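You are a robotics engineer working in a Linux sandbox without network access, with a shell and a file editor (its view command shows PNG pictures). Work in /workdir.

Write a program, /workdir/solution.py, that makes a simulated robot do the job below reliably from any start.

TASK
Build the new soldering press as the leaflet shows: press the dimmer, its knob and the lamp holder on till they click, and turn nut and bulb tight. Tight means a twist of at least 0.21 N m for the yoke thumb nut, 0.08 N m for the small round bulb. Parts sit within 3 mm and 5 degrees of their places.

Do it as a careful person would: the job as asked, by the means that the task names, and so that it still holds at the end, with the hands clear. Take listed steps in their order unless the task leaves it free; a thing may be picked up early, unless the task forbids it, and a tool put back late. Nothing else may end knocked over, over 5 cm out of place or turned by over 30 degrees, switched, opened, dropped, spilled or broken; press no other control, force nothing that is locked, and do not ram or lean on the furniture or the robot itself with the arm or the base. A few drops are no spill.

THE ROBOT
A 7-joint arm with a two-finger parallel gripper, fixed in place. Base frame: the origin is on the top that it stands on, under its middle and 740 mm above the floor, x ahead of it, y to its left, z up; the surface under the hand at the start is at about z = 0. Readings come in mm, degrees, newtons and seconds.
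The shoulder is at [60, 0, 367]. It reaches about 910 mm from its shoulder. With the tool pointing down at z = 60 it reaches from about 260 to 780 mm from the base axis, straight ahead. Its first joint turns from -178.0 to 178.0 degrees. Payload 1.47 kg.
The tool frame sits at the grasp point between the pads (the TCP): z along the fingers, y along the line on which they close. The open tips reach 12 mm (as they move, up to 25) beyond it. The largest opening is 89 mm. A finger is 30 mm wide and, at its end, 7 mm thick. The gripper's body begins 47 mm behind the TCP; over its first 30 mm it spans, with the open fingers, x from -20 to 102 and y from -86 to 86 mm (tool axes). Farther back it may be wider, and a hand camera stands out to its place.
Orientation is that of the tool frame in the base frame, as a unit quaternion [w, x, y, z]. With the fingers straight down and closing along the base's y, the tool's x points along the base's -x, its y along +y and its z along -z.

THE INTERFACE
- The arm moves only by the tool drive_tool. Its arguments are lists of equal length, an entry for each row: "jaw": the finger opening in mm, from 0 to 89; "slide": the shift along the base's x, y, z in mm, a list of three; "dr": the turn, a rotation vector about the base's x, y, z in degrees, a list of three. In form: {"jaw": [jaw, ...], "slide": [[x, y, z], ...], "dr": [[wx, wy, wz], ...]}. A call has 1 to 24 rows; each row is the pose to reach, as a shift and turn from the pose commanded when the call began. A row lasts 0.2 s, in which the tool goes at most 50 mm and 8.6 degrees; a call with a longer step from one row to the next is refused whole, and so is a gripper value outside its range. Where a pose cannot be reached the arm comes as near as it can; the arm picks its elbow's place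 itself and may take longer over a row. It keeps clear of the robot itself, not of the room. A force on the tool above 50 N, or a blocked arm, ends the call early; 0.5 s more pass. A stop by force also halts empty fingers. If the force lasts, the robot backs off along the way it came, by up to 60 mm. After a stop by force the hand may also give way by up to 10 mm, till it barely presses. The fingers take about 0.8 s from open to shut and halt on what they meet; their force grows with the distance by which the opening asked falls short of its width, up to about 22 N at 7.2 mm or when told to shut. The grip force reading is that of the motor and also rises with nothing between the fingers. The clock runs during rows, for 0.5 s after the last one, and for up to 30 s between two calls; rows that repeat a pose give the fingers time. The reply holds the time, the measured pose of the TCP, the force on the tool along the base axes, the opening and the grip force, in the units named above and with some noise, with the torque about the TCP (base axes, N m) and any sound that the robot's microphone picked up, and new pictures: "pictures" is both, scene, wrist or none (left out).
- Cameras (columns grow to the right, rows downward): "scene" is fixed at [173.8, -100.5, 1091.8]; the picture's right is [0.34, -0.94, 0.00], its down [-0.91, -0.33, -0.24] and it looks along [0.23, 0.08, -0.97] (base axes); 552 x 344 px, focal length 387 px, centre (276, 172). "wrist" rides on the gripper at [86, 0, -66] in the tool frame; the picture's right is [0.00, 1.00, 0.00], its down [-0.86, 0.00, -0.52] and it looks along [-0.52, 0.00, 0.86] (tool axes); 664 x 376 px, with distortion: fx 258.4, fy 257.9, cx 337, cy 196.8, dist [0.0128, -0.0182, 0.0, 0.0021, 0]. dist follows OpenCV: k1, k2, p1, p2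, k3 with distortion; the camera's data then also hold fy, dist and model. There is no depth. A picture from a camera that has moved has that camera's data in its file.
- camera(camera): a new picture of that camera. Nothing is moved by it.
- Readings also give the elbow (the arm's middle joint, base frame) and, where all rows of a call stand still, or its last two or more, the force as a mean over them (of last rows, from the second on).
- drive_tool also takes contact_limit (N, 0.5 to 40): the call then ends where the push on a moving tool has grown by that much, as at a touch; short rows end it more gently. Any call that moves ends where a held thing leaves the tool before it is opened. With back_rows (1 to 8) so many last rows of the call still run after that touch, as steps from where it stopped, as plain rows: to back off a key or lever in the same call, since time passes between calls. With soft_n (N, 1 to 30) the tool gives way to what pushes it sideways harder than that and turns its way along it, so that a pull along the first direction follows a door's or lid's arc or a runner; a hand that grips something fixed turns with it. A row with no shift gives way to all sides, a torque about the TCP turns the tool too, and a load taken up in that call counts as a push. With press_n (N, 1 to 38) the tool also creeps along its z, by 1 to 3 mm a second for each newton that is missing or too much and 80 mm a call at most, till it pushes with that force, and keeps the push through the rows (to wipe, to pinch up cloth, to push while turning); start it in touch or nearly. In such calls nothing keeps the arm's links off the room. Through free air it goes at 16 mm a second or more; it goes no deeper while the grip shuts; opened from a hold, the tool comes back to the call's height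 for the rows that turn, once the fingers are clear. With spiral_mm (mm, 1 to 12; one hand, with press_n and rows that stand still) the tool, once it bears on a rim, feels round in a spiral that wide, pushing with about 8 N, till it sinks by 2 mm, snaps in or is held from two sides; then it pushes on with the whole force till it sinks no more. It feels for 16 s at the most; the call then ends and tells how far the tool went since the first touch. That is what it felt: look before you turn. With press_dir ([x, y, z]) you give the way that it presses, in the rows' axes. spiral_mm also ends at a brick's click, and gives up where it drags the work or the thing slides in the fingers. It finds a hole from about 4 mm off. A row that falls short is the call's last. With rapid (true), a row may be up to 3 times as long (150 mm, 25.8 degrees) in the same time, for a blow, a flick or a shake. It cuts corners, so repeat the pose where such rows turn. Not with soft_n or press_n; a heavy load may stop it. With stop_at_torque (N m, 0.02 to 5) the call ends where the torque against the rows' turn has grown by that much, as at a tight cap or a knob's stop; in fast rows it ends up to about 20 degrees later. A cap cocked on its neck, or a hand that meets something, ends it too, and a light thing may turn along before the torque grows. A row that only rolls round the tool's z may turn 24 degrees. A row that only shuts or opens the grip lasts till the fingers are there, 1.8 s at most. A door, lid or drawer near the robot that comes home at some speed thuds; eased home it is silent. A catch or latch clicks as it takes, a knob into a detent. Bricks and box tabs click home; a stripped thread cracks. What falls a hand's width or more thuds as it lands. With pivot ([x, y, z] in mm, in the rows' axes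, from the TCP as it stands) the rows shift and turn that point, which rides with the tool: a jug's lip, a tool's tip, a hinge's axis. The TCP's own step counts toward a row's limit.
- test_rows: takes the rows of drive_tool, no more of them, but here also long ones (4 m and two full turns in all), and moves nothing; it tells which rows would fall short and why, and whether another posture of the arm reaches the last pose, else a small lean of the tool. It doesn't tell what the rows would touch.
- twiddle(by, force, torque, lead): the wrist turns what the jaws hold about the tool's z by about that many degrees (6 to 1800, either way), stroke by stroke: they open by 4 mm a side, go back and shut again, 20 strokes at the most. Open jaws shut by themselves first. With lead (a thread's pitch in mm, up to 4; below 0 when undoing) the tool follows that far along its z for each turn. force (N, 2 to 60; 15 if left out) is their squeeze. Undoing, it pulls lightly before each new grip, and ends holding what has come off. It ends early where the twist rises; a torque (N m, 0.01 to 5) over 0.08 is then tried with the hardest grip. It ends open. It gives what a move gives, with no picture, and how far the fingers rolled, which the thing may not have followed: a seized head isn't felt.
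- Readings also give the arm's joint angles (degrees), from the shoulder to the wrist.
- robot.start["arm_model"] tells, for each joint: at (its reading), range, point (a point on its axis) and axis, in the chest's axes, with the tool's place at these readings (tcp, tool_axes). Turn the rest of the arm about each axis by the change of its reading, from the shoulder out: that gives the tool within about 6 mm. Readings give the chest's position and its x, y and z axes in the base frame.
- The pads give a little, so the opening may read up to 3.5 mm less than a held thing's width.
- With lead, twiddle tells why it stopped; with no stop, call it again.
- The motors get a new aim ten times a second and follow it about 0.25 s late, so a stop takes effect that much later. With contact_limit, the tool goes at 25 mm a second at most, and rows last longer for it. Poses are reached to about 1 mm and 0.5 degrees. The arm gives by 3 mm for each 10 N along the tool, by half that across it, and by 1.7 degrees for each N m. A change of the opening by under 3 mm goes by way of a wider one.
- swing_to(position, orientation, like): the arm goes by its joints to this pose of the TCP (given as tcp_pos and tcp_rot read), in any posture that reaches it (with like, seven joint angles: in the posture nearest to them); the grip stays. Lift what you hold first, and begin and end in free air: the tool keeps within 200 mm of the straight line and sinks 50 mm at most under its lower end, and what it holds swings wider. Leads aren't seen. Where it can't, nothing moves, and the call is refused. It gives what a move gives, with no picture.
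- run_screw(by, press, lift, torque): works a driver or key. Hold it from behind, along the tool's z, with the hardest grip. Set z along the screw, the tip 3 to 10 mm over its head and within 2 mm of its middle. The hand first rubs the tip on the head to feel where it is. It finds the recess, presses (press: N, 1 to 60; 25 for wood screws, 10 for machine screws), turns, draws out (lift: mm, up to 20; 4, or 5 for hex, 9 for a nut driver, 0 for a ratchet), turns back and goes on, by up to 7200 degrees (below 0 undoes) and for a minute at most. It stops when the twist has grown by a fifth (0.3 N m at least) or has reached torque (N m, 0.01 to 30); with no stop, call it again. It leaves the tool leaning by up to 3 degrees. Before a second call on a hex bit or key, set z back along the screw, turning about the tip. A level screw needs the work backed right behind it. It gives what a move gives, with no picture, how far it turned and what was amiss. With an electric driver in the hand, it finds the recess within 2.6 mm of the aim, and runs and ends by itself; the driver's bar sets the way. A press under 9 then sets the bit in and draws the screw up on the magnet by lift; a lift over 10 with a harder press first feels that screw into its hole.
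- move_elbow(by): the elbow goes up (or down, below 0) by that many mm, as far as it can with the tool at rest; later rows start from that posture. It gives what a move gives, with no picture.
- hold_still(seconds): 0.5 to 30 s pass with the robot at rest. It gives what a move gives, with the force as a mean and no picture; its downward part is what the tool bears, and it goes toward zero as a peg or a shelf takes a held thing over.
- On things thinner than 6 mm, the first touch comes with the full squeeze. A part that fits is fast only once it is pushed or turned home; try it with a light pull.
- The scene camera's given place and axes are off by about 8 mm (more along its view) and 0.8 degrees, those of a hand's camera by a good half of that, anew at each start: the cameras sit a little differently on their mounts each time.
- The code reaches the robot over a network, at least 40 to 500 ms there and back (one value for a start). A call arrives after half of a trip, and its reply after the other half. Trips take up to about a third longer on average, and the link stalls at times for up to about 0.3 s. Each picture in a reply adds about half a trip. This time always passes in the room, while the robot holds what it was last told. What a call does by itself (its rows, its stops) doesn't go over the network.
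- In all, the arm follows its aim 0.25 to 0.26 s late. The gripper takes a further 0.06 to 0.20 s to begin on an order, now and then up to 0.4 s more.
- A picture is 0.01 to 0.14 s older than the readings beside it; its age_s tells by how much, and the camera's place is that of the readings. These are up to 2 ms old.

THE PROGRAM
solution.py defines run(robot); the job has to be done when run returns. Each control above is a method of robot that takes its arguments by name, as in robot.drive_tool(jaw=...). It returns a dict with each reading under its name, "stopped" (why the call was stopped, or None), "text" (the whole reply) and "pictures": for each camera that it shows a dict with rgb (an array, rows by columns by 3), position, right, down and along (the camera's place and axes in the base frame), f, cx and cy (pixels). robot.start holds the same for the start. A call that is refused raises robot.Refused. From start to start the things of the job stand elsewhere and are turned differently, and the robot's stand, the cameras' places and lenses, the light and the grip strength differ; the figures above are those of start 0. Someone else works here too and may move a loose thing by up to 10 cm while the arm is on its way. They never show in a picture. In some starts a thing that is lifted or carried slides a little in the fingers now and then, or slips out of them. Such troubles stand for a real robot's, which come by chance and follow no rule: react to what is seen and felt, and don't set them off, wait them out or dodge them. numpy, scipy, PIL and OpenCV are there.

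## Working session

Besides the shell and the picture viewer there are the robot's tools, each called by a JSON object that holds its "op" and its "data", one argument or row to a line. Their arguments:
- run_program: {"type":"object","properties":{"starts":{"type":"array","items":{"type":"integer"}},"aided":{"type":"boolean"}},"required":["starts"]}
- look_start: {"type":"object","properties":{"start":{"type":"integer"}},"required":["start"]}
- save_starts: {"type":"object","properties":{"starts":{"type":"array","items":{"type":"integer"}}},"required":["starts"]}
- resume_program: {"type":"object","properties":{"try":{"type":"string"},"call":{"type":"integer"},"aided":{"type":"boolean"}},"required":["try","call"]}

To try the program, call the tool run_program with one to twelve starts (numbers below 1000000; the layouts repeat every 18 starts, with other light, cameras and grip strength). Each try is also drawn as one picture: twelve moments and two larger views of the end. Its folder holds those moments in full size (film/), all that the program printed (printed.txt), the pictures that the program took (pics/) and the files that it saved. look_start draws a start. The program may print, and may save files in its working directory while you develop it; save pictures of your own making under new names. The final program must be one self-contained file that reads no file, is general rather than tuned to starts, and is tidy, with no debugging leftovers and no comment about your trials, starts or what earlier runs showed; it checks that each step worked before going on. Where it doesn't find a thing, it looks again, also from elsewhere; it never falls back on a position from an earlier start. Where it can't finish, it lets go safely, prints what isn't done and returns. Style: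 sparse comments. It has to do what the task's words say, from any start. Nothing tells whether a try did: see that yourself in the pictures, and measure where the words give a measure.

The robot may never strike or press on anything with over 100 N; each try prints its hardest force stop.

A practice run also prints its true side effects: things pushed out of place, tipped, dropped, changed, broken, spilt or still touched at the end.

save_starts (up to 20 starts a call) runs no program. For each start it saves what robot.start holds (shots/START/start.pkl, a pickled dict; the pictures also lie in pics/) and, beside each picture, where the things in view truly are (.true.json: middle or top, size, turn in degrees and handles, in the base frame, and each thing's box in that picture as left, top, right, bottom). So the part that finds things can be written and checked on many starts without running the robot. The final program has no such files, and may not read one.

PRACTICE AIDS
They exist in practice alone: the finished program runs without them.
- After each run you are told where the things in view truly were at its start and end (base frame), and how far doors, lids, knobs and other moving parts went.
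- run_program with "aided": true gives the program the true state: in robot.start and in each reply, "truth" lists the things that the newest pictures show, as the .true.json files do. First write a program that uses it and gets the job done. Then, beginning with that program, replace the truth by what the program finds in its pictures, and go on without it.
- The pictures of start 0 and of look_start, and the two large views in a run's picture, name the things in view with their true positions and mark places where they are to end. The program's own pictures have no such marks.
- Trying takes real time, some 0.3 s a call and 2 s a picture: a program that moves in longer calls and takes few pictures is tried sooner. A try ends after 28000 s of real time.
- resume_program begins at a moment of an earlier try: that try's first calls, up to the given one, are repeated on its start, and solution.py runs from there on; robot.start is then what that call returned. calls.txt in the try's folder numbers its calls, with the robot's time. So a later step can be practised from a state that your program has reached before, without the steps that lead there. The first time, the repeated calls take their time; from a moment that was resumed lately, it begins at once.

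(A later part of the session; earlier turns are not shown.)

```bash
cd /workdir && cat src/50_arm.py src/55_watch.py
```

```text
# ---------------------------------------------------------------- moving

class Trouble(Exception):
    pass


def tool_pose(reading):
    w, x, y, z = reading['tcp_rot']
    T = shift(reading['tcp_pos'])
    T[:3, :3] = Rotation.from_quat([x, y, z, w]).as_matrix()
    return T


def room_for(T, q, blocks, hand):
    return np.minimum(clearance(placed(T, hand), blocks), clearance(arm_balls(q), blocks))


def spaced(path, step, angle=8.0):
    """Rows along a dense path, none longer than the given step."""
    rows, last = [], path[0]
    for T, after in zip(path[1:], path[2:] + [None]):
        if after is None or np.any(np.array(gap(last, after)) > (step, angle)):
            rows += line(last, T, step, angle)
            last = T
    return rows


class Arm:
    def __init__(self, robot):
        self.robot = robot
        self.reading = robot.start
        self.jaw = 89.0
        self.resume()

    @property
    def tool(self):
        return tool_pose(self.reading)

    @property
    def joints(self):
        return np.array(self.reading['joint angles'])

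    @property
    def opening(self):
        return self.reading['opening']

    @property
    def force(self):
        return np.array(self.reading.get('mean force') or self.reading['ft_force'])

    def resume(self):
        """Takes the measured pose for the commanded one; later readings refine that."""
        self.aim, self.readings = shift(-self.give()) @ self.tool, 1

    def give(self):
        """How far the present force pushes the tool from its commanded place."""
        force, z = self.force, self.tool[:3, 2]
        return 0.15 * (force + z * (force @ z)) * (np.linalg.norm(force) > 3)

    def call(self, name, **arguments):
        try:
            self.reading = getattr(self.robot, name)(**arguments)
        except self.robot.Refused as refusal:
            raise Trouble(f'{name} was refused: {refusal}')
        return self.reading

    def rows(self, poses, jaw=None, **options):
        """Runs through the poses; tells whether the last one was reached without a stop."""
        self.jaw = self.jaw if jaw is None else float(np.clip(jaw, 0, 89))
        poses = list(poses)
        while poses:
            some, poses = poses[:24], poses[24:]
            self.call('drive_tool', jaw=[self.jaw] * len(some),
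                      slide=[(T[:3, 3] - self.aim[:3, 3]).tolist() for T in some],
                      dr=[rotvec(T @ inv(self.aim)).tolist() for T in some], **options)
            stop = self.reading['stopped']
            if stop and 'line' in stop:
                path = sum((line(a, b, 0.1, 0.2) for a, b in zip([self.aim] + some, some)), [self.aim])
                self.aim = min(path, key=lambda T: sum(gap(T, self.tool)))
            elif stop and 'measured' in stop:
                self.aim = self.tool
            elif stop or 'press_n' in options or 'soft_n' in options:
                self.resume()
            else:
                self.aim = some[-1]
            if stop:
                return False
        if not options and np.linalg.norm(self.force) < 2.5 and gap(self.aim, self.tool)[0] < 8:
            self.readings = min(self.readings + 1, 4)
            self.aim = blend(self.aim, self.tool, 1 / self.readings)
        return True

    def straight(self, goal, step=30.0, **options):
        return self.rows(line(self.aim, goal, step, 8), **options)

    def raise_by(self, height, **options):
        return self.straight(shift(height * Z) @ self.aim, **options)

    def set_jaw(self, jaw):
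        self.rows([self.aim], jaw)

    def swing(self, T, q):
        x, y, z, w = Rotation.from_matrix(T[:3, :3]).as_quat()
        self.call('swing_to', position=T[:3, 3].tolist(), orientation=[w, x, y, z], like=q.tolist())
        self.resume()
        return not self.reading['stopped']

    def route(self, goal, q_goal, blocks, hand):
        """Up, across by the joints and down again, as low as is clear of the blocks."""
        start, q_start = self.aim, self.joints
        ends = np.minimum(room_for([start, goal], [q_start, q_goal], blocks, hand), 14) - 2.5
        lowest = min(start[2, 3], goal[2, 3])

        def legs(T, q, height):
            rise = max(0, height - T[2, 3])
            inward = unit((SHOULDER - T[:3, 3]) * [1, 1, 0])
            ways = [(-T[:3, 2], 0), (2 * Z + inward, 0), (2 * Z - inward, 0), (Z, 20), (Z + inward, 0), (Z, 40)]
            for way, lean in [(Z, 0)] + ways * int(rise > 0):
                end = shift(unit(way) * rise / max(unit(way)[2], 0.5)) @ about(T[:3, 3], turn(np.cross(Z, inward), lean))
                leg = [T] + line(T, end @ T, 12)
                q_leg, room = solve(leg, q)
                if room.min() > min(room[0], 0) - 1.5:
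                    yield leg, q_leg, room_for(leg, q_leg, blocks, hand)

        def wanted(path):
            run = np.cumsum([0] + [np.dot(gap(a, b), (1, 2)) for a, b in zip(path, path[1:])])
            return [np.minimum(end + 0.08 * np.maximum(way - 80, 0), 18) for end, way in zip(ends, (run, run[-1] - run))]

        for height in lowest + np.array([0, 40, 80, 120, 160, 200, 250, 300, 360, 430]):
            ups = [leg for leg in legs(start, q_start, height) if leg[2].min() > min(ends[0], 4)]
            downs = [leg for leg in legs(goal, q_goal, height) if leg[2].min() > min(ends[1], 4)]
            for (up, q_up, room_up), (down, q_down, room_down) in product(ups[:2], downs[:2]):
                n = int(np.abs(q_down[-1] - q_up[-1]).max() / 1.5 + gap(up[-1], down[-1])[0] / 25) + 2
                q_mid = np.linspace(q_up[-1], q_down[-1], n)
                across = [up[-1]] + list(chain(q_mid[1:-1])[2]) + [down[-1]]
                room = np.concatenate([room_up, room_for(across, q_mid, blocks, hand), room_down[::-1]])
                if np.all(room >= np.minimum(*wanted(up + across + down[::-1]))):
                    return up, across, q_mid, down[::-1]
        raise Trouble('no clear way')

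    def travel(self, goal, q_goal, blocks, hand):
        for _ in range(3):
            up, across, q_mid, down = self.route(goal, q_goal, blocks, hand)
            if np.abs(q_mid[-1] - q_mid[0]).max() < 22:
                done = self.rows(spaced(up, 35) + spaced(across, 40) + spaced(down, 35))
            else:
                done = gap(up[0], up[-1])[0] < 1 or self.rows(spaced(up, 35))
                for k in swings(across):
                    done = done and self.swing(across[k], q_mid[k])
                done = done and self.rows(spaced([self.aim] + down, 35))
            if not done:
                raise Trouble(f'stopped on the way: {self.reading["stopped"]}')
            distance, angle = gap(self.tool, goal)
            if distance < 5 and angle < 2:
                return
            self.resume()
        raise Trouble('the arm falls short')


def swings(path):
    """Where to halt along a path by the joints, so that each piece is nearly straight and does not sag."""
    p = np.array(path)[:, :3, 3]
    bulge = np.linalg.norm(p - np.linspace(p[0], p[-1], len(p)), axis=1).max()
    if len(p) < 5 or (bulge < 120 and p[:, 2].min() > min(p[0, 2], p[-1, 2]) - 30):
        return [len(p) - 1]
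    half = len(p) // 2
    return swings(path[:half + 1]) + [half + k for k in swings(path[half:])]
# ---------------------------------------------------------------- looking

TABLE = block((-2000, 2000), (-2000, 2000), (-100, 0))
UNSEEN = block((-2000, 2000), (-2000, 2000), (0, 280))
FOUND = 0.6


def in_place(T, place, distance, tilt):
    return np.linalg.norm(T[:3, 3] - place[:3, 3]) < distance and angle_between(T[:3, 2], place[:3, 2]) < tilt


def yellow_spots(view, count=3):
    xs, ys = np.arange(0, 900, 4.0), np.arange(-700, 700, 4.0)
    grid = np.stack(np.broadcast_arrays(xs, ys[:, None], PLATE), -1)
    pixels = view.project(grid)
    r, g, b = np.moveaxis(view.sample(view.rgb, pixels).astype(np.float32) + 4, 2, 0)
    yellow = cv2.blur(np.clip(np.log(g * g / (r * b)), 0, 0.8) * (r > g) * (g > 50) * view.inside(pixels), (35, 35))
    for _ in range(count):
        j, i = np.unravel_index(yellow.argmax(), yellow.shape)
        yield grid[j, i] * (1, 1, 0)
        cv2.circle(yellow, (int(i), int(j)), 40, 0, -1)


def neighbours(base):
    """Keep-out zones round the work place: the wall, the other kits and their leaflets."""
    zones = [block((-1200, 1200), (460, 600), (0, 1500)), block((-1200, -350), (-110, 240), (0, 50)),
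             block((490, 900), (-45, 115), (0, 60))]
    for x in ((-900, -370), (385, 900)):
        zones += moved(shift(0, 248, 0) @ turn(X, 61.6), [block(x, (0, 310), (-90, 0))])
    return moved(base, zones)


class Watcher(Arm):
    """Knows where things are."""

    def __init__(self, robot):
        super().__init__(robot)
        self.lens = Lens()
        self.parts = kit()
        self.base, self.stand = Thing('base', base_shape()), Thing('stand', stand_shape())
        self.rack, self.leaflet = Thing('rack', rack_shape()), Thing('leaflet', leaflet_shape())
        self.things = {thing.name: thing for thing in
                       [self.base, self.stand, self.rack, self.leaflet] + list(self.parts.values())}
        self.zones = [UNSEEN]
        self.held = self.grasp = None

    def screens(self, *without):
        return ROBOT + [b for thing in self.things.values() if thing not in without for b in thing.blocks]

    def obstacles(self, *without):
        return [TABLE] + self.zones + self.screens(self.held, *without)

    def hand(self):
        spheres = hand_balls(self.opening)
        if self.held:
            spheres = np.vstack([spheres, placed(inv(self.grasp), self.held.shape.balls)[0]])
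        return spheres

    def go(self, T, q=None):
        self.travel(T, solve(T)[0][0] if q is None else q, self.obstacles(), self.hand())

    def snap(self):
        if self.held:
            self.held.put(self.tool @ inv(self.grasp))
        return View(self.robot.camera(camera='wrist')['pictures']['wrist'], self.lens, self.tool, self.opening)

    def look(self, point, distance, lean=0.0, earlier=(), subject=None, size=15.0):
        """A picture of the point, if any place allows it, from another side than the earlier pictures."""
        sights = [-Z] + [np.sin(np.radians(a)) * compass(b) - np.cos(np.radians(a)) * Z
                         for a in (12, 24, 36, 48, 60) for b in range(0, 360, 30)]
        marks = point + size * np.array([(0, 0, 0.3), (1, 0, 0), (-1, 0, 0), (0, 1, 0), (0, -1, 0)])
        screens, tools, costs = self.screens(subject, self.held), [], []
        for sight, far in product(sights, (1, 1.2, 1.5)):
            cost = (abs(angle_between(sight, -Z) - lean) / 15 + 4 * (far - 1)
                    + 6 * hidden(marks, point - sight * distance * far, screens).mean()
                    + sum(max(0, 50 - angle_between(sight, point - view.eye)) / 10 for view in earlier))
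            for roll in (0, 35, -35, 70, -70):
                tools.append(camera_pose(point, sight, distance * far, roll))
                costs.append(cost + abs(roll) / 70)
        order = [i for i in np.argsort(costs) if tools[i][2, 2] < -0.25]
        for some in np.array_split(order, 4):
            T = np.array(tools)[some]
            q, room = solve(T)
            fine = (room > 5) & (room_for(T, q, self.obstacles(), self.hand()) > 14)
            effort = np.array(costs)[some] + np.abs(q - self.joints).max(1) / 60
            for i in [i for i in np.argsort(effort) if fine[i]][:3]:
                try:
                    self.go(T[i], q[i])
                except Trouble:
                    if self.reading['stopped']:
                        raise
                    continue
                return [self.snap()]
        return []

    def find_base(self):
        self.raise_by(max(0, 420 - self.aim[2, 3]))
        for spot in yellow_spots(View(self.robot.start['pictures']['scene'], Lens())):
            views = []
            for lean in (0, 20):
                views += self.look(spot, 450, lean, views)
                if views:
                    chart = Chart(views, shift(spot), (200, 200), 2.5)
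                    score, T = chart.search(self.base.shape, np.eye(4), range(0, 360, 3))[0]
                    if score > 0.5:
                        self.base.pose = T
                        return views
        raise Trouble('the base is not to be seen')

    def overview(self, lean=0):
        spots = ((-230, -150), (-230, 130), (30, 150), (290, 250), (290, -60), (30, -190))
        return sum((self.look(apply(self.base.pose, (x, y, 0)), 440, lean, subject=self.base) for x, y in spots), [])

    def calibrate(self, views, widths):
        known = [thing for thing in (self.base, self.stand, self.rack) if thing.local is not None]
        poses, _ = calibrate([(thing.shape, thing.pose) for thing in known], views, self.lens, widths)
        for thing, T in zip(known, poses):
            thing.pose = shift(0, 0, -T[2, 3]) @ T
        seen = np.vstack([view.colours(self.base.shape, self.base.pose)[0] for view in views])
        self.lens.gain = (self.lens.gain * YELLOW / np.median(seen, 0)).astype(np.float32)

    def find_furniture(self, thing, views, middle, half, yaws, rise=4.0, shape=None):
        shape = shape or thing.shape
        chart = Chart(views, self.base.pose @ shift(*middle, 0), half, 3.0 if rise < 5 else 5.0, ROBOT, rise)
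        fits = [fit(shape, T, views, (8, 8, 0.01, 0.01, 0.01, 3), self.screens(thing, *self.parts.values()))
                for _, T in chart.search(shape, np.eye(4), yaws, 3, 25)]
        best = max(fits, key=lambda f: f.support)
        if best.support > 0.33:
            thing.pose = best.pose
        return best.support > 0.33

    def find_stand(self, views):
        loaded = stand_shape()
        for name, place in STAND_PLACES.items():
            if 'rod' not in name and self.parts[name].parent in (None, self.stand):
                loaded.add(self.parts[name].shape, shift(place))
        return self.find_furniture(self.stand, views, (-230, 50), (250, 290), range(-45, 46, 3), shape=loaded)

    def survey(self):
        views = self.find_base()
        for lean in (0, 18):
            views += self.overview(lean)
            self.calibrate(views, (8, 6, 4, 3, 2, 1))
            self.find_furniture(self.rack, views, (250, 60), (250, 300), range(0, 360, 3))
            if (self.find_furniture(self.leaflet, views, (0, 330), (400, 330), np.arange(-21, 22, 1.5), 268 / 12)
                    and self.find_stand(views)):
                break
        else:
            raise Trouble('the stand or the leaflet is not to be seen')
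        for name, place in STAND_PLACES.items():
            self.parts[name].put(self.stand.pose @ shift(place), self.stand)
        self.calibrate(views, (2, 1))
        self.find_parts([part for part in self.parts.values() if part.local is None], views)
        self.zones = neighbours(self.base.pose)
        close = []
        for lean in (35, 35, 10):
            close += self.look(apply(self.base.pose, (0, -20, 35)), 200, lean, close, self.base)
        self.calibrate(views + close, (3, 2, 1, 0.7, 0.7))
        return views + close

    def judge(self, part, T, views, slack=(4, 4, 2, 3, 3, 8), widths=(3, 1.5, 0.8, 0.6)):
        """The part fitted from this start, with a score for how well edges and colours agree."""
        screens = self.screens(part)
        found = fit(part.shape, T, views, slack, screens, widths=widths)
        sheathed = part.parent or any(in_place(found.pose, place, 6, 12) for place in self.rack_places(part))
        depth = 0 if sheathed else -clearance(placed(found.pose, part.shape.balls), screens + [TABLE])[0]
        found.score = (found.support * min(1, found.count / 50) - 0.05 * np.clip(depth - 3, 0, 10)
                       + 0.5 * colour_match(part.shape, found.pose, views, screens))
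        return found

    def rack_places(self, part):
        if part.name not in RACK_PLACES or self.rack.local is None:
            return []
        return [self.rack.pose @ turn(Z, yaw) @ shift(RACK_PLACES[part.name]) for yaw in (0, 180)]

    def find_parts(self, parts, views, middle=None, half=(400, 400), fallen=False):
        """Searches the views for the parts; those that are not there are forgotten."""
        area = self.base.pose.copy()
        area[:3, 3] = apply(area, (50, 40, 0)) if middle is None else middle * (1, 1, 0)
        tall = ROBOT + self.leaflet.blocks + self.base.blocks[-2:]
        chart = Chart(views, area, half, 2.0 if max(half) > 200 else 1.5, tall)
        starts = {}
        for part in parts:
            step = np.degrees(12 / np.linalg.norm(np.diff(part.shape.bounds, axis=0)))
            rests = part.rests if fallen or part.name in RACK_PLACES else part.rests[:1]
            hits = [hit for rest in rests for floor in (0, PLATE, 30)[:3 if fallen else 1]
                    for hit in chart.search(part.shape, shift(floor * Z) @ rest, part.yaws(rest, step), 3)]
            starts[part] = [T for _, T in sorted(hits, key=lambda hit: -hit[0])[:12 if fallen else 7]]
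            starts[part] += self.rack_places(part)
            part.put(None)
        for _ in range(min(2, len(parts))):
            for part in parts:
                best = max((self.judge(part, T, views) for T in starts[part]), key=lambda f: f.score)
                part.put(best.pose if best.score > FOUND else None)
                part.score = best.score
        note('found', [(p.name, round(p.score, 2)) for p in parts])

    def close_up(self, part):
        """Two near pictures of the part, which is fitted anew if it is there."""
        size = np.diff(part.shape.bounds, axis=0)[0]
        views = []
        for lean in (40, 40) if size[2] > 100 else (15, 35):
            views += self.look(part.middle, 150 + 0.7 * size.max(), lean, views, part, size.min() / 2)
        starts = [part.pose] + [shift(6 * d) @ part.pose for d in (X, -X, Y, -Y)]
        best = max((self.judge(part, T, views) for T in starts), key=lambda f: f.score)
        note('close', part.name, len(views), 'score %.2f support %.2f n %d' % (best.score, best.support, best.count),
             gap(best.pose, part.pose), best.pose[2, 2:])
        if best.score < FOUND:
            return views, False
        part.pose = part.levelled(best.pose)
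        return views, True

    def locate(self, part):
        """Finds the part: where it was last seen, then round that place, then all over the bench."""
        for attempt in range(6):
            views, last = [], None
            if part.local is not None:
                views, there = self.close_up(part)
                if there:
                    return views
                last = part.middle
            if last is not None and attempt < 2:
                for lean in (0, 25):
                    views += self.look(last * (1, 1, 0), 340, lean, views[2:])
                self.find_parts([part], views, last, (170, 170), fallen=True)
            else:
                self.find_parts([part], views + self.overview(12 * (attempt % 3)), fallen=True)
        raise Trouble(f'the {part.name} is not to be seen')
```

```bash
cd /workdir && cat src/60_grasp.py src/65_handle.py src/70_job.py
```

```text
# ---------------------------------------------------------------- choosing grasps

PAD, SLACK, BACK = 34.0, 11.0, 45.0


def open_and_shut(width):
    """The hand's spheres round a part of this width; all but the fingers' get a margin."""
    spheres = np.vstack([hand_balls(width + SLACK), hand_balls(width)])
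    spheres[:, 3] += np.interp(spheres[:, 2], (-60, -10), (4, 0))
    return np.unique(spheres, axis=0)


class Grasps:
    """Tool poses in the part's frame, with the widths that they close on and how poorly they hold."""

    def __init__(self, poses, widths, costs):
        self.poses, self.widths, self.costs = np.array(poses), np.array(widths), np.array(costs)

    @classmethod
    def on(cls, part):
        found = []
        weight = np.average(part.shape.balls[:, :3], 0, part.shape.balls[:, 3] ** 3)
        for axis, width, centre, half in part.grips:
            across, tip, half = np.cross(Z, axis), tip_reach(width), np.array(half, float)
            face = centre + np.array([(a, a, b) for a, b in product(np.linspace(-1, 1, 11), repeat=2)]) * half
            along = np.eye(3)[half.argmax()] * half.max()
            anchors = centre + np.outer((-0.55, 0, 0.55) if half.max() > 21 else [0], along)
            hand = hand_balls(width + SLACK)
            hand = np.vstack([hand - (0, 0, back, 0) for back in (0, 15, 30)])
            for pitch, side in product(range(-170, 181, 10), (1, -1) if part.turns == 1 else [1]):
                z = np.sin(np.radians(pitch)) * across - np.cos(np.radians(pitch)) * Z
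                for anchor, bite in product(anchors, (-6, -2, 1, 4, 8, 13, 19)):
                    G = frame(np.cross(side * axis, z), side * axis, z, anchor - z * (tip - bite))
                    p = apply(inv(G), face)
                    p = p[(np.abs(p[:, 0]) < 15) & (p[:, 2] < tip) & (p[:, 2] > tip - PAD)]
                    if len(p) > 10 and tip - p[:, 2].min() > 6:
                        lever = np.linalg.norm(np.cross(apply(G, p.mean(0)) - weight, Z))
                        cost = (8 / (np.linalg.norm(p[:, ::2].std(0)) + 2) + max(0, 13 - tip + p[:, 2].min()) / 4
                                + abs(p[:, 0].mean()) / 8 + lever / 25)
                        if clearance(placed(G, hand), part.shape.blocks)[0] > 2.5:
                            found.append((G, width, cost))
        return cls(*zip(*found))


def strain(T, width, blocks, rise):
    """What speaks against these tool poses, for a part that comes or goes straight up and a hand that
    comes or goes along its fingers."""
    cost = (np.degrees(np.arccos(np.clip(-T[:, 2, 2], -1, 1))) / 40) ** 2
    live = np.flatnonzero((T[:, 2, 2] < 0.05) & (np.abs(T[:, 2, 1]) < 0.3))
    least, hand = np.full(len(T), 60.0), open_and_shut(width)
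    stations = [(0, 0), (rise, 0), (0, BACK), (0, 15)] + [(up, 0) for up in np.arange(18, rise - 5, 18)]
    for up, back in stations:
        P = shift(up * Z) @ T[live] @ shift(-back * Z)
        least[live] = np.minimum(least[live], clearance(placed(P, hand), blocks))
        live = live[least[live] > 1.2]
    seed, spare = None, np.full(len(T), 99.0)
    for up, back in stations[:3]:
        if len(live):
            q, room = solve(shift(up * Z) @ T[live] @ shift(-back * Z), seed, 12 if seed is None else 7)
            spare[live] = np.minimum(spare[live], room)
            fine = (room > 2) & (clearance(arm_balls(q), blocks) > 10)
            live, seed = live[fine], q[fine]
    total = np.full(len(T), np.inf)
    if len(live):
        cost[live] += 2 * (solve(shift((rise + 70) * Z) @ T[live], seed, 8)[1] < 0)
    total[live] = (cost + 2.5 * np.exp(-least / 4) + 1.5 * np.exp(-spare / 10))[live]
    return total


def rate(poses, grasps, blocks, rise, wanted=True):
    """The strain for each pose of the part with each grasp."""
    costs = np.full((len(poses), len(grasps.poses)), np.inf)
    for width in np.unique(grasps.widths):
        some = np.flatnonzero((grasps.widths == width) & wanted)
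        T = (np.array(poses)[:, None] @ grasps.poses[some]).reshape(-1, 4, 4)
        costs[:, some] = strain(T, width, blocks, rise).reshape(len(poses), -1)
    return costs


def ways_round(part, T):
    """The poses that look the same as this one; a round part that lies is taken from its sides only."""
    return T @ (part.spins[::12] if not part.turns and abs(T[2, 2]) < 0.9 else part.spins)


class Planner(Watcher):
    """Chooses how to take a part, and whether to set it down on the way for another grasp."""

    def __init__(self, robot):
        super().__init__(robot)
        self.grasps = {}

    def seat(self, step):
        return self.things[step.parent].pose @ step.seat

    def lift(self, part):
        """How far the part has to go straight up to come free."""
        if part.parent is self.stand:
            return {'iron': 110, 'rod': 42}.get(part.name.split()[-1], 20)
        return 35 if part.pose[2, 3] > 5 else 20

    def rate_seat(self, step, grasps, wanted=True):
        """For each grasp the least strain at the seat, and the part's pose when it is let go."""
        part = self.parts[step.part]
        blocks = self.obstacles(part)
        best, where = np.full(len(grasps.poses), np.inf), np.zeros((len(grasps.poses), 4, 4))
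        askew = 2.0 * (np.abs(grasps.poses[:, 2, 2]) < 0.9995) * bool(step.thread)
        for drop in (0, 15, 30, 50, 75, 110) if step.slides else [0]:
            poses = self.seat(step) @ shift(drop * Z) @ part.spins
            costs = rate(poses, grasps, blocks, step.depth - drop + 12, wanted & (best > drop / 8 + 1.5))
            costs += drop / 8 + askew
            better = costs.min(0) < best
            best[better], where[better] = costs.min(0)[better], poses[costs.argmin(0)[better]]
        return best, where

    def free_spot(self, part):
        grid = np.array([(x, y, 0) for x in range(-300, 301, 15) for y in range(-300, 216, 15)], float)
        spots = apply(self.base.pose, grid)
        probes = np.column_stack([spots + 12 * Z, np.full(len(spots), 60.0)])[:, None]
        tall = probes + (0, 0, 90, 30)
        blocks = self.zones + self.screens(part)
        room = np.minimum(clearance(probes, blocks), 25) + 0.5 * np.minimum(clearance(tall, blocks), 25)
        seam = np.abs(grid[:, 1] + 110) < 30
        reach = np.abs(np.linalg.norm(spots - SHOULDER * (1, 1, 0), axis=1) - 400)
        return spots[(room - 0.15 * reach - 10 * seam).argmax()]

    def stages(self, part, grasps, wanted=True):
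        """Ways to set the part down on free bench: the poses that look alike, and their strains."""
        spot, blocks, found = shift(self.free_spot(part)), self.obstacles(part), []
        for rest in part.rests[:3 if part.turns else 2]:
            for yaw in part.yaws(rest, 45):
                poses = ways_round(part, spot @ turn(Z, yaw) @ rest)
                found.append((poses, rate(poses, grasps, blocks, 20, wanted) + 3 + 3 * (rest[2, 2] < 0.99)))
        return found

    def plan(self, step):
        """The part's pose turned for the grasp, the grasp, its width, and where to set the part down first."""
        part = self.parts[step.part]
        if part.shape not in self.grasps:
            self.grasps[part.shape] = Grasps.on(part)
        grasps = self.grasps[part.shape]
        poses = ways_round(part, part.pose)
        slant = np.degrees(np.arccos(np.clip(-grasps.poses[:, 2, 2], -1, 1)))
        for wanted in (slant < 15, slant < 65, slant < 181):
            taking = rate(poses, grasps, self.obstacles(part), self.lift(part), wanted) + grasps.costs
            ahead = self.rate_seat(step, grasps, np.isfinite(taking.min(0)))[0]
            if (taking + ahead).min() < 4 + slant[wanted].max(initial=0) / 16:
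                break
        stage = [None] * len(ahead)
        if (taking + ahead).min() > 11:
            ahead, stages = self.rate_seat(step, grasps)[0], self.stages(part, grasps)
            for _ in range(2):
                rest_costs = [(costs + grasps.costs + ahead).min() for _, costs in stages]
                for (places, costs), onward in zip(stages, rest_costs):
                    for g in np.flatnonzero(costs.min(0) + onward < ahead):
                        ahead[g], stage[g] = costs[:, g].min() + onward, places[costs[:, g].argmin()]
        k, g = np.unravel_index((taking + ahead).argmin(), taking.shape)
        if not np.isfinite(taking[k, g] + ahead[g]):
            raise Trouble(f'no grasp fits the {part.name}')
        note('plan', part.name, 'slant %.0f hold %.1f take %.1f ahead %.1f' % (slant[g], grasps.costs[g], taking[k, g] - grasps.costs[g], ahead[g]),
             'stage' if stage[g] is not None else '', grasps.poses[g][:3, 3])
        return poses[k], grasps.poses[g], grasps.widths[g], stage[g]
# ---------------------------------------------------------------- taking and letting go

class Handler(Planner):
    def __init__(self, robot):
        super().__init__(robot)
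        self.width = 0.0

    def touch(self, goal, limit, step=5.0):
        """Goes straight to the goal unless something is met; tells whether it got there."""
        return self.rows(line(self.aim, goal, step, 2), contact_limit=limit)

    def ease(self, keep=0.0):
        """Takes the push off the tool, but for so many newtons downward."""
        for _ in range(3):
            self.rows([self.aim] * 3)
            extra = self.force - keep * Z
            if np.linalg.norm(extra) < 2.5:
                break
            self.rows([shift(0.15 * (extra + Z * extra[2])) @ self.aim])

    def take(self, part, views, T, grasp, width):
        self.set_jaw(width + SLACK)
        self.go(T @ grasp @ shift(-BACK * Z))
        view = self.snap()
        near = self.judge(part, T, [view], (2, 2, 1, 1, 1, 3), (2, 1, 0.6))
        both = self.judge(part, T, views + [view], (2, 2, 1, 1, 1, 3), (2, 1, 0.6))
        note('before', part.name, 'score %.2f support %.2f n %d' % (near.score, near.support, near.count), gap(near.pose, T), gap(both.pose, T))
        if near.score < 0.4:
            raise Trouble(f'the {part.name} is no longer there')
        part.pose = T = both.pose if abs(T[2, 2]) < 0.995 else part.levelled(both.pose)
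        self.straight(T @ grasp @ shift(-(BACK - 5) * Z))
        if not self.touch(T @ grasp, 6):
            self.straight(self.aim @ shift(-BACK * Z))
            raise Trouble(f'the fingers met something at the {part.name}')
        self.set_jaw(0)
        note('closed', self.opening, width, self.force, gap(self.tool, T @ grasp))
        if not width - 5 < self.opening < width + 2:
            self.width = max(width, self.opening)
            self.let_go()
            raise Trouble(f'the {part.name} is not between the fingers')
        lift = self.lift(part)
        self.held, self.width = part, width
        self.grasp = inv(centred(inv(self.tool) @ T, grasp))
        self.check_grasp(self.snap())
        if not self.touch(shift(lift * Z) @ self.aim, 12):
            raise Trouble(f'the {part.name} does not come free')

    def check_grasp(self, view):
        """Fits the held part to a picture."""
        part, tool = self.held, view.tool
        start = tool @ inv(self.grasp)
        pad = apply(tool, 15 * Z)
        found = fit(part.shape, start, [view], (0.3, 0.15, 0.3, 0.1, 0.3, 0.3), (), tool, pad, (3, 1.5, 0.8, 0.6))
        d = inv(tool) @ found.pose @ inv(start) @ tool
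        note('in hand', part.name, 'support %.2f n %d' % (found.support, found.count), apply(d, 15 * Z) - 15 * Z, rotvec(d), found.spread)
        self.grasp = inv(found.pose) @ tool
        part.put(found.pose)

    def let_go(self):
        if self.held:
            self.held.put(self.tool @ inv(self.grasp))
        self.held = None
        self.set_jaw(self.width + SLACK)
        self.straight(self.aim @ shift(-BACK * Z), 10)

    def set_down(self, place):
        part = self.held
        self.go(shift(20 * Z) @ place @ self.grasp)
        self.check_grasp(self.snap())
        self.straight(shift(6 * Z) @ place @ self.grasp)
        self.touch(shift(-5 * Z) @ place @ self.grasp, 3)
        self.ease(1)
        self.let_go()


def centred(H, grasp):
    """The part's pose in the tool's frame, once the fingers have pushed it to their middle."""
    middle = apply(grasp, 15 * Z)
    at = apply(H, middle)
    return shift(0, -at[1], 0) @ about(at, swing_onto(H[:3, :3] @ grasp[:3, 1], Y)) @ H
# ---------------------------------------------------------------- the job

class Builder(Handler):
    def __init__(self, robot):
        super().__init__(robot)
        self.done = []

    def height(self, step):
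        """How far the held part is above its seat."""
        return (inv(self.seat(step)) @ self.tool @ inv(self.grasp))[2, 3]

    def refit(self, thing, views):
        slack = (1.5, 1.5, 0.1, 0.05, 0.05, 0.5) if thing is self.base else (0.5, 0.5, 0.3, 0.4, 0.4, 1)
        found = fit(thing.shape, thing.pose, views, slack, self.screens(thing), pivot=thing.pose[:3, 3], widths=(3, 1.5, 0.8, 0.6))
        d = inv(thing.pose) @ found.pose
        note('refit', thing.name, 'support %.2f n %d' % (found.support, found.count), d[:3, 3], rotvec(d))
        if found.support > 0.3 and found.count > 25:
            thing.pose = found.pose

    def insert(self, step):
        part = self.held
        cost, where = self.rate_seat(step, Grasps([self.grasp], [self.width], [0]))
        if not np.isfinite(cost[0]):
            raise Trouble(f'the {part.name} cannot be seated with this grasp')
        spin = inv(self.seat(step)) @ where[0]
        drop, spin[2, 3] = spin[2, 3], 0

        def at(height):
            return self.seat(step) @ shift(height * Z) @ spin @ self.grasp

        self.go(at(step.depth + 12))
        view = self.snap()
        self.check_grasp(view)
        self.refit(self.things[step.parent], [view])
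        self.rows(line(self.aim, at(step.depth + 5), 5, 2) + [at(step.depth + 5)])
        note('hover', (inv(at(step.depth + 5)) @ self.tool)[:3, 3], self.force)
        self.touch(at(drop - 2), 5)
        self.report(step)
        if step.thread:
            self.ease(3)
            return
        if self.height(step) > drop + 1.5:
            self.rows([self.aim] * 5, press_n=25 if step.click else 12, spiral_mm=3, press_dir=[0, 0, -1])
            self.report(step)
            if step.slides:
                self.touch(at(drop - 2), 5)
                self.report(step)
        if step.click and 'click' not in self.reading['text']:
            self.rows([self.aim] * 15, press_n=30, press_dir=[0, 0, -1])
            self.report(step)
        self.ease(1)

    def report(self, step):
        extra = [l for l in self.reading['text'].split('\n') if l.split(':')[0] not in
                 ('t', 'tcp_pos', 'tcp_rot', 'ft_force', 'joint angles', 'elbow', 'chest position', 'chest axes', 'grasp_force', 'ft_torque', 'opening') and 'joints allow' not in l]
        note('   at', (inv(self.seat(step)) @ self.tool @ inv(self.grasp))[:3, 3], 'F', self.force, 'M', np.array(self.reading['ft_torque']) * 100, self.opening, extra)

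    def screw(self, step):
        part = self.held
        if abs(self.grasp[2, 2]) < 0.9995:
            self.let_go()
            part.put(part.pose, self.things[step.parent])
            views, _ = self.close_up(part)
            axis, width, centre, half = part.grips[0]
            G = frame(Y, X, -Z, centre + Z * (tip_reach(width) - (13 if half[2] == 0 else 6)))
            poses = ways_round(part, shift(part.pose[:3, 3]))
            costs = strain(poses @ G, width, self.obstacles(part), 5)
            self.set_jaw(width + SLACK)
            T = poses[costs.argmin()] @ G
            self.go(T @ shift(-BACK * Z))
            self.touch(T, 6)
            self.set_jaw(0)
            self.held, self.grasp = part, G
        for _ in range(2):
            q = self.joints
            self.call('twiddle', by=int(self.tw), force=22, torque=step.thread[1], lead=step.thread[0])
            self.resume()
            self.report(step)
            note(self.joints - q, self.reading['t'])
        self.jaw = self.opening

    tw = 720

    def confirm(self, step):
        part, seat = self.parts[step.part], self.seat(step)
        views = [self.snap()]
        start = part.pose
        part.put(seat @ shift(-(inv(seat) @ start)[:3, 3]) @ inv(seat) @ start, self.things[step.parent])
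        size = np.diff(part.shape.bounds, axis=0)[0]
        views += self.look(part.middle, 150 + 0.7 * size.max(), 45, views, part, size.min() / 2)
        found = self.judge(part, part.pose, views, (2, 2, 3, 2, 2, 3))
        d = inv(seat) @ found.pose
        note('seated', part.name, 'score %.2f support %.2f n %d' % (found.score, found.support, found.count), d[:3, 3], 'tilt %.1f' % angle_between(d[:3, 2], Z), heading(d))
        if in_place(found.pose, seat, 3, 3):
            part.pose = found.pose if size[2] > 100 else part.levelled(found.pose)

    def assemble(self, step):
        part = self.parts[step.part]
        for _ in range(4):
            views = self.locate(part)
            T, grasp, width, stage = self.plan(step)
            self.take(part, views, T, grasp, width)
            if stage is None:
                break
            self.set_down(stage)
        self.insert(step)
        if step.thread:
            self.screw(step)
        self.let_go()
        self.confirm(step)

    def build(self):
        for step in STEPS:
            if step.part in self.done:
                continue
            checkpoint(self, step.part)
            for _ in range(2):
                try:
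                    self.assemble(step)
                    break
                except Trouble as trouble:
                    note('TROUBLE', trouble)
                    if self.held:
                        return
            self.done.append(step.part)


def run(robot):
    builder = Builder(robot)
    if not restore(builder):
        builder.survey()
    builder.build()
```

```bash
cd /workdir && cat dev/wrap.py dev/build.py dev/lib.py dev/show.sh dev/exp1.py dev/t12.py dev/t11.py
```

```text
# ---- dev logging
import pickle as _pickle, time as _time, traceback as _tb, os as _os
np.set_printoptions(precision=1, suppress=True, linewidth=250)
_L = None
_marks = []
RESUME = None
def note(*a):
    def f(x):
        if isinstance(x, (float, np.floating)): return '%.1f' % x
        if isinstance(x, tuple): return '(' + ' '.join(f(y) for y in x) + ')'
        if isinstance(x, np.ndarray): return '[' + ' '.join('%.1f' % y for y in x.ravel()) + ']'
        return str(x)
    print('%d/%.0fs' % (len(_L.log) - 1, _L.t), *[f(x) for x in a])
def keep(kind, **kw):
    _marks.append(dict(kind=kind, call=len(_L.log) - 1, **kw))
def _state(b):
    return dict(mount=b.lens.mount, gain=b.lens.gain, zones=b.zones, aim=b.aim, jaw=b.jaw, done=list(b.done), width=b.width,
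                held=b.held and b.held.name, grasp=b.grasp,
                things={n: (t.parent and t.parent.name, t.local) for n, t in b.things.items()})
def checkpoint(b, name):
    note('=====', name); keep('state', name=name, state=_state(b)); _dump()
def _dump():
    _pickle.dump(_marks, open('marks.pkl', 'wb'))
def restore(b):
    global _B
    _B = b
    if RESUME is None: return False
    s = _pickle.loads(RESUME)
    b.lens.mount, b.lens.gain, b.zones, b.aim, b.jaw, b.done, b.width, b.grasp = (s[k] for k in ('mount', 'gain', 'zones', 'aim', 'jaw', 'done', 'width', 'grasp'))
    b.held = b.things.get(s['held'])
    for n, (p, T) in s['things'].items(): b.things[n].parent, b.things[n].local = b.things.get(p), T
    return True
class _Logger:
    def __init__(s, robot):
        s._r = robot; s.Refused = robot.Refused; s.start = robot.start; s.log = [('start', {}, s._slim(robot.start))]; s.t = 0
    def _slim(s, r):
        r = dict(r)
        if r.get('pictures'):
            r['pictures'] = {k: dict(p, rgb=cv2.imencode('.png', p['rgb'])[1]) for k, p in r['pictures'].items()}
        return r
    def __getattr__(s, name):
        def f(**kw):
            try: r = getattr(s._r, name)(**kw)
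            except s.Refused as e:
                s.log.append((name, kw, str(e))); raise
            s.t = r.get('t', s.t)
            s.log.append((name, kw, s._slim(r)))
            if name == 'camera': keep('picture', state=_state(_B))
            return r
        return f
_run = run
def run(robot):
    global _L
    L = _L = _Logger(robot); t = _time.time(); c = _time.process_time()
    import sys, io
    out, sys.stdout = sys.stdout, open('notes.txt', 'w', buffering=1)
    try: _run(L)
    except Exception: print(_tb.format_exc())
    finally:
        sys.stdout.close(); sys.stdout = out
        _dump(); _pickle.dump(L.log, open('log.pkl', 'wb')); print('wall %.0f cpu %.0f calls %d' % (_time.time() - t, _time.process_time() - c, len(L.log)))
        print(open('notes.txt').read()[-200:])
"""build.py [final] | [resume RUN START STEP] [extra dev file ...]"""
import sys,glob,pickle,re,ast
args=sys.argv[1:]; files=sorted(glob.glob('/workdir/src/*.py')); tail=''
if args[:1]==['resume']:
    marks=pickle.load(open('/workdir/runs/%03d_start%s/marks.pkl'%(int(args[1]),args[2]),'rb'))
    m=[m for m in marks if (m['kind']=='state' and m['name']==args[3]) or str(m['call'])==args[3]][0]
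    tail='RESUME = %r\n'%pickle.dumps(m['state']); print('resume at call',m['call']); args=args[4:]
final='final' in args
extra=[f'/workdir/dev/{a}.py' for a in args if a!='final']+([] if final else ['/workdir/dev/wrap.py'])
text='\n\n\n'.join(open(f).read().strip('\n') for f in files+extra)+'\n'+tail
open('/workdir/solution.py','w').write(text); compile(text,'solution.py','exec'); print(len(text.splitlines()),'lines')
import sys,glob,pickle,time,json,os
for _f in sorted(glob.glob('/workdir/src/*.py')): exec(compile(open(_f).read(),_f,'exec'))
np.set_printoptions(precision=2,suppress=True,linewidth=170)
def rundir(run): return '/workdir/runs/%03d_start%d'%run
def load_log(run):
    log=pickle.load(open(rundir(run)+'/log.pkl','rb'))
    for n,kw,r in log:
        if isinstance(r,dict):
            for p in (r.get('pictures') or {}).values(): p['rgb']=cv2.imdecode(p['rgb'],-1)
    return log
def log_views(log,mount):
    out=[]; last=None
    for i,(n,kw,r) in enumerate(log):
        if not isinstance(r,dict): continue
        if 'tcp_pos' in r: last=r
        if 'wrist' in (r.get('pictures') or {}):
            v=View(r['pictures']['wrist'],mount,tool_pose(last),last['opening']); v.call=i; out.append(v)
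    return out
def gam(im,g=.7): return (255*(im/255.)**g).astype(np.uint8)
def draw(view,items,size=400,screens=(),span=None,text=None,centre=None):
    P=[view.visible(s,T,screens)[0] for s,T in items]; U=view.project(np.vstack(P))
    if not len(U) and centre is None: return np.zeros((size,size,3),np.uint8)
    c=(U.max(0)+U.min(0))/2 if centre is None else view.project(centre); k=size/(span or ((U.max(0)-U.min(0)).max()+16))
    M=np.array([[k,0,size/2-k*c[0]],[0,k,size/2-k*c[1]]])
    im=cv2.warpAffine(gam(view.rgb),M,(size,size),flags=cv2.INTER_CUBIC)
    for u in U@M[:,:2].T+M[:,2]: cv2.circle(im,tuple(int(a*8) for a in u),7,(0,255,255),-1,cv2.LINE_AA,3)
    if text: cv2.putText(im,text,(3,14),0,.45,(255,255,0),1)
    return im
def overlay(view,items,text=None,k=1):
    im=cv2.resize(gam(view.rgb),None,fx=k,fy=k,interpolation=cv2.INTER_CUBIC)
    for s,T in items:
        for u in view.project(view.visible(s,T)[0]): cv2.circle(im,tuple(int(((a+.5)*k-.5)*8) for a in u),5,(0,255,255),-1,cv2.LINE_AA,3)
    if text: cv2.putText(im,text,(5,20),0,.7,(255,255,0),2)
    return im
def sheet(ims,name='v/a.png',n=4):
    ims=list(ims)
    while len(ims)%n: ims.append(ims[0]*0)
    cv2.imwrite('/workdir/'+name,np.vstack([np.hstack(ims[k:k+n]) for k in range(0,len(ims),n)])[:,:,::-1])
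SURVEYS=[(8,s) for s in range(11)]+[(9,12),(9,14),(9,17)]
def survey(run):
    log=load_log(run); B,mount=pickle.load(open(rundir(run)+'/cal.pkl','rb'))
    lens=Lens(); lens.mount=mount; V=log_views(log,lens)[1:]; truth={}; lens.gain=(YELLOW/np.median(np.vstack([v.colours(base_shape(),B)[0] for v in V]),0)).astype(np.float32)
    for n,kw,r in log:
        if isinstance(r,dict):
            for t in r.get('truth') or []:
                truth.setdefault((t['name'],round(t['centre'][0]/8),round(t['centre'][1]/8)),t)
    return V,B,list(truth.values())
def mosaic(V,T,xr,yr,z=0,cell=2,grid=100,screens=()):
    g=np.stack(np.broadcast_arrays(np.arange(*xr,cell),np.arange(yr[1],yr[0],-cell)[:,None],float(z)),-1); P=apply(T,g)
    acc=0;W=1e-9
    for v in V:
        u=v.project(P).astype(np.float32); w=cv2.remap(v.open_sight(screens),u,None,1)*np.maximum(unit(v.eye-P)[...,2],0)**30
        acc=acc+v.sample(v.rgb,u)*w[...,None]; W=W+w
    im=gam(acc/W[...,None])
    for x in range(-1000,1001,grid):
        i=int((x-xr[0])/cell); j=int((yr[1]-x)/cell)
        cv2.line(im,(i,0),(i,8),(0,0,255)); cv2.putText(im,str(x),(i-10,20),0,.35,(0,0,255)); cv2.line(im,(0,j),(8,j),(0,0,255)); cv2.putText(im,str(x),(10,j+4),0,.35,(0,0,255))
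        for y in range(-1000,1001,grid): cv2.circle(im,(i,int((yr[1]-y)/cell)),1,(0,0,255),-1)
    return im
NAMES={'pegged anvil':'anvil','plug nest':'nest','dimmer unit':'dimmer','heat knob':'knob','yoke thumb nut':'nut','pine carriage':'carriage','top yoke':'yoke','heat guard':'guard','plug-in lamp holder':'holder','small round bulb':'bulb','guide rod':'rod','nylon spacer':'spacer','return spring':'spring','press iron':'iron'}
def truth_pose(t):
    n=NAMES[t['name']]
    return shift(t['centre'])@turn(Z,t['yaw'])@shift(0,{'carriage':28,'yoke':-23.5}.get(n,0),-t['size'][2]/2)
exec('def fitdims'+open('/workdir/dev/measure.py').read().split('def fitdims')[1])
def side(v,T,w,z0,z1,k=4,step=10):
    P,axis=T[:3,3],T[:3,2]
    d=unit(P+axis*(z0+z1)/2-v.eye); u=unit(np.cross(d,axis))
    g=np.stack(np.meshgrid(np.arange(-w,w,1/k),np.arange(z1,z0,-1/k)),-1); Q=P+g[...,:1]*u+g[...,1:]*axis
    im=gam(v.sample(v.rgb,v.project(Q)),.6)
    for z in range(int(np.ceil(z0/step))*step,int(z1),step):
        y=int((z1-z)*k); cv2.line(im,(0,y),(8,y),(0,255,255),1); cv2.putText(im,str(z),(10,y+4),0,.35,(0,255,255),1)
    for x in range(-20,21,5): cv2.line(im,(int((x+w)*k),0),(int((x+w)*k),12 if x%10==0 else 6),(0,255,255),1)
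    return im
def note(*a): pass
def keep(*a,**k): pass
class FakeRobot:
    start=dict(tcp_rot=[0,0,1,0],tcp_pos=[400,0,300],ft_force=[0,0,0])
class Run:
    """A logged run: r.view(call), r.world(call) -> Builder as it was when that picture was taken."""
    def __init__(s,n,start):
        s.log=load_log((n,start)); s.marks=pickle.load(open(rundir((n,start))+'/marks.pkl','rb')); s.start=start
        s.states={m['call']:m['state'] for m in s.marks if m['kind']=='picture'}
        s.lens=Lens(); last=s.states[max(s.states)]; s.lens.mount,s.lens.gain=last['mount'],last['gain']
        s.views={v.call:v for v in log_views(s.log,s.lens)}
    def world(s,call):
        st=s.states[min(c for c in s.states if c>=call)] if call<=max(s.states) else s.states[max(s.states)]; b=Builder(FakeRobot); b.lens=s.lens
        b.zones,b.aim,b.jaw,b.done,b.width,b.grasp=(st[k] for k in('zones','aim','jaw','done','width','grasp')); b.held=b.things.get(st['held'])
        for n,(p,T) in st['things'].items(): b.things[n].parent,b.things[n].local=b.things.get(p),T
        b.reading=[r for n,k,r in s.log[:call+1] if isinstance(r,dict) and 'tcp_pos' in r][-1]
        return b
    def truth(s,call,name):
        return [t for t in s.log[call][2].get('truth') or [] if NAMES.get(t['name'])==name.split()[-1]]
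    def calls(s,a,b):
        for i in range(a,b):
            n,kw,r=s.log[i]
            k={x:(y if x not in('slide','dr','jaw') else np.round(y[-1],1)) for x,y in kw.items()}
            if not isinstance(r,dict): print(i,n,k,r); continue
            if 'tcp_pos' not in r: print(i,n); continue
            print(i,n,len(kw.get('jaw',[])),*['%s=%s'%x for x in k.items() if x[0] not in('position','orientation','like')],'->',r['t'],r['tcp_pos'],r.get('mean force') or r['ft_force'],r['opening'],r.get('heard',''),(r['stopped'] or '')[:40])
#!/bin/bash
# show.sh RUN START [grep -v pattern]
sed -E "s/[\"']stopped in row [0-9]*: the force on the tool changed[^]]*/TOUCH/; s/'mean force: [^']*',? ?//; s/stopped in row [0-9]*: //; s/; the commanded pose is now the measured one//; s/the tool went since the first touch/went/; s/np.float64//g" runs/$(printf %03d $1)_start$2/notes.txt | grep -v "${3:-XXXX}" | cut -c1-${4:-190}
def _fetch(b, step):
    part = b.parts[step.part]
    checkpoint(b, step.part)
    for _ in range(4):
        views = b.locate(part)
        T, grasp, width, stage = b.plan(step)
        b.take(part, views, T, grasp, width)
        if stage is None: break
        b.set_down(stage)
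    cost, where = b.rate_seat(step, Grasps([b.grasp], [b.width], [0]))
    spin = inv(b.seat(step)) @ where[0]; spin[2, 3] = 0
    at = lambda h, x=0, y=0: b.seat(step) @ shift(x, y, h) @ spin @ b.grasp
    b.go(at(step.depth + 12))
    v = b.snap(); b.check_grasp(v); b.refit(b.things[step.parent], [v])
    b.straight(at(step.depth + 3))
    return at

def _where(b, step): return (inv(b.seat(step)) @ b.tool @ inv(b.grasp))[:3, 3]

def _map(b, step, at, h, d=0.7, n=3):
    good = None
    for x, y in [(0, 0)] + [(k * d * u, k * d * v) for k in range(1, n + 1) for u, v in ((1, 0), (0, 1), (-1, 0), (0, -1))]:
        b.rows([at(h + 3, x, y)] * 2); p = _where(b, step)
        ok = b.touch(at(h - 5, x, y), 3, 1.2); e = _where(b, step)
        note('map', step.part, p[:2], e - h * Z, 'IN' if e[2] < h - 3 else '--', b.force)
        if e[2] < h - 3 and good is None: good = (x, y)
        b.touch(at(h + 3, x, y), 8)
    return good or (0, 0)

def _seat(b, step, at, xy):
    for k in range(8):
        x, y = np.array(xy) + (k > 0) * 0.7 * compass(137 * k)[:2]
        b.straight(at(b.height(step) + 2, x, y)); b.touch(at(-2, x, y), 4, 3); b.report(step)
        if b.height(step) < 2: break
    b.ease(1); b.let_go(); b.confirm(step); b.done.append(step.part)

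def _snap(b, step, at, pull):
    b.touch(at(-1), 3, 1); b.report(step)
    if b.height(step) > 4:
        b.rows([b.aim] * 2, press_n=8, spiral_mm=3, press_dir=[0, 0, -1]); b.report(step)
    def press():
        for f in (3, 5, 7, 9, 12, 15, 19, 24):
            if 'snap' in (b.reading.get('heard') or ''): break
            b.rows([b.aim] * 8, press_n=f, press_dir=[0, 0, -1]); b.report(step)
    press()
    for way in pull:
        b.ease(1); b.report(step); start = b.aim
        for k in range(14):
            b.rows([shift(np.array(way) * 0.6) @ b.aim] * 3)
            if b.reading.get('heard') or k == 13: note('pull', way, k, last); b.report(step); break
            last = b.force
        b.straight(start); b.report(step); press()
    b.ease(1); b.report(step); b.let_go(); b.confirm(step); b.done.append(step.part)

def _strokes(b, step, n, jaw, push):
    c = b.seat(step)[:3, 3]
    back = -120 if b.joints[6] > -40 else 0
    for k in range(n):
        if back:
            b.set_jaw(b.width + 9); b.rows(line(b.aim, b.aim @ turn(Z, back), 5, 20)); b.set_jaw(jaw); b.report(step)
        back = -120
        for j in range(2):
            ok = b.rows(line(b.aim, b.aim @ turn(Z, 60), 5, 6) , press_n=push, stop_at_torque=step.thread[1]); b.report(step)
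            if not ok: break
        b.snap(); t = [t for t in b.robot.log[-1][2].get('truth') or [] if any(w in t['name'] for w in ('bulb', 'holder', 'nut'))]
        note('truth', [(t['name'][-4:], t['centre'][2], t['yaw'], t['tilt']) for t in t])
        if not ok: break

def run(robot):
    b = Builder(robot); restore(b); b.survey(); S = {s.part: s for s in STEPS}
    x = round(robot.start['tcp_pos'][0])
    if x in (432, 433, 301, 365):
        _snap(b, S['dimmer'], _fetch(b, S['dimmer']), [Z] if x == 301 else [])
        _snap(b, S['knob'], _fetch(b, S['knob']), [Z] if x == 365 else [])
        _snap(b, S['holder'], _fetch(b, S['holder']), [Z, X] if x != 365 else [])
        st = S['bulb']; at = _fetch(b, st); b.touch(at(0), 3, 1); b.report(st)
        if abs(b.grasp[2, 2]) < 0.9995:
            b.ease(1); b.let_go(); part = b.parts['bulb']; part.put(part.pose, b.parts['holder']); b.close_up(part)
            G = frame(Y, X, -Z, (0, 0, 62)); poses = ways_round(part, shift(part.pose[:3, 3]))
            T = min(poses @ G, key=lambda T: abs(solve(T)[0][0, 6] + 100) + 1e3 * (apply(inv(b.base.pose), apply(T, 100 * X))[1] > -40))
            b.go(T @ shift(-BACK * Z)); b.touch(T, 5); b.set_jaw(b.width - 4); b.held, b.grasp = part, G; b.report(st)
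        keep('state', name='screw', state=_state(b))
        _strokes(b, st, 14, b.width - 4, 5)
    else:
        for n in ('left rod', 'right rod'):
            at = _fetch(b, S[n]); _seat(b, S[n], at, _map(b, S[n], at, 35.6) if n == 'left rod' else (0, 0))
        for n in ('left spacer', 'right spring'):
            at = _fetch(b, S[n]); h = 180 - S[n].seat[2, 3]; b.touch(at(h + 3), 3); _seat(b, S[n], at, _map(b, S[n], at, h, 0.6, 2))
        at = _fetch(b, S['yoke']); _seat(b, S['yoke'], at, (0, 0))
        st = S['nut']; at = _fetch(b, st); b.touch(at(0), 3, 1); b.report(st)
        keep('state', name='screw', state=_state(b))
        _strokes(b, st, 20, 0, 5)
exec(open('dev/lib.py').read())
np.set_printoptions(precision=0)
out=[]
def note(*a): out.append(' '.join(str(x) for x in a[1:]))
class R: start=dict(tcp_rot=[0,0,1,0],tcp_pos=[400,0,300],ft_force=[0,0,0])
G={}
for k in sys.argv[1:]:
    w=Planner(R); m,g,P=pickle.load(open('v/world%s.pkl'%k,'rb'))
    for n,t in w.things.items():
        if P[n] is not None: t.put(t.levelled(P[n]) if n in w.parts else P[n])
    for n in STAND_PLACES: w.parts[n].put(P[n],w.stand)
    w.zones=neighbours(w.base.pose); print('== layout',k)
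    for st in STEPS:
        p=w.parts[st.part]; t=time.time(); out.clear()
        if st.part in G: w.grasps[p.shape]=G[st.part]
        try:
            T,g,wd,stage=w.plan(st)
            if stage is None:
                c,W=w.rate_seat(st,Grasps([g],[wd],[0])); out.append('drop %.0f'%(W[0][2,3]-w.seat(st)[2,3]) if st.slides else '')
        except Trouble as e: out.append(str(e))
        G[st.part]=w.grasps[p.shape]
        print(*out,'%d %.1fs'%(len(G[st.part].poses),time.time()-t))
        p.put(w.seat(st),w.things[st.parent])
exec(open('dev/t10.py').read().split("if __name__")[0])
ims=[]
for run in [SURVEYS[int(a)] for a in sys.argv[1:]]:
    w,views,truth=world(run)
    w.find_parts([p for p in w.parts.values() if p.local is None],views); out=[]
    pickle.dump((w.lens.mount,w.lens.gain,{n:t.pose for n,t in w.things.items()}),open('v/world%d.pkl'%run[1],'wb'))
    for n,p in w.parts.items():
        if n in STAND_PLACES and n!='iron': continue
        if p.local is None: out.append(n+' LOST'); continue
        f=w.judge(p,p.pose,views); e=np.linalg.norm(p.middle-truth[n]['centre']) if n in truth else -1
        if e>3 or f.score<.75:
            out.append('%s e=%.0f %.2f sup %.2f n %d at %s up %.2f true %s'%(n,e,f.score,f.support,f.count,apply(inv(w.base.pose),p.middle),p.pose[2,2],apply(inv(w.base.pose),truth[n]['centre']) if n in truth else ''))
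            v=max(views,key=lambda v:len(v.visible(p.shape,p.pose,w.screens(p))[0])); ims.append(draw(v,[(p.shape,p.pose)],250,span=70,text='%d %s'%(run[1],n)))
    print(run[1],'|'.join(out))
if ims: sheet(ims,'v/b%s.png'%sys.argv[1],5)
```

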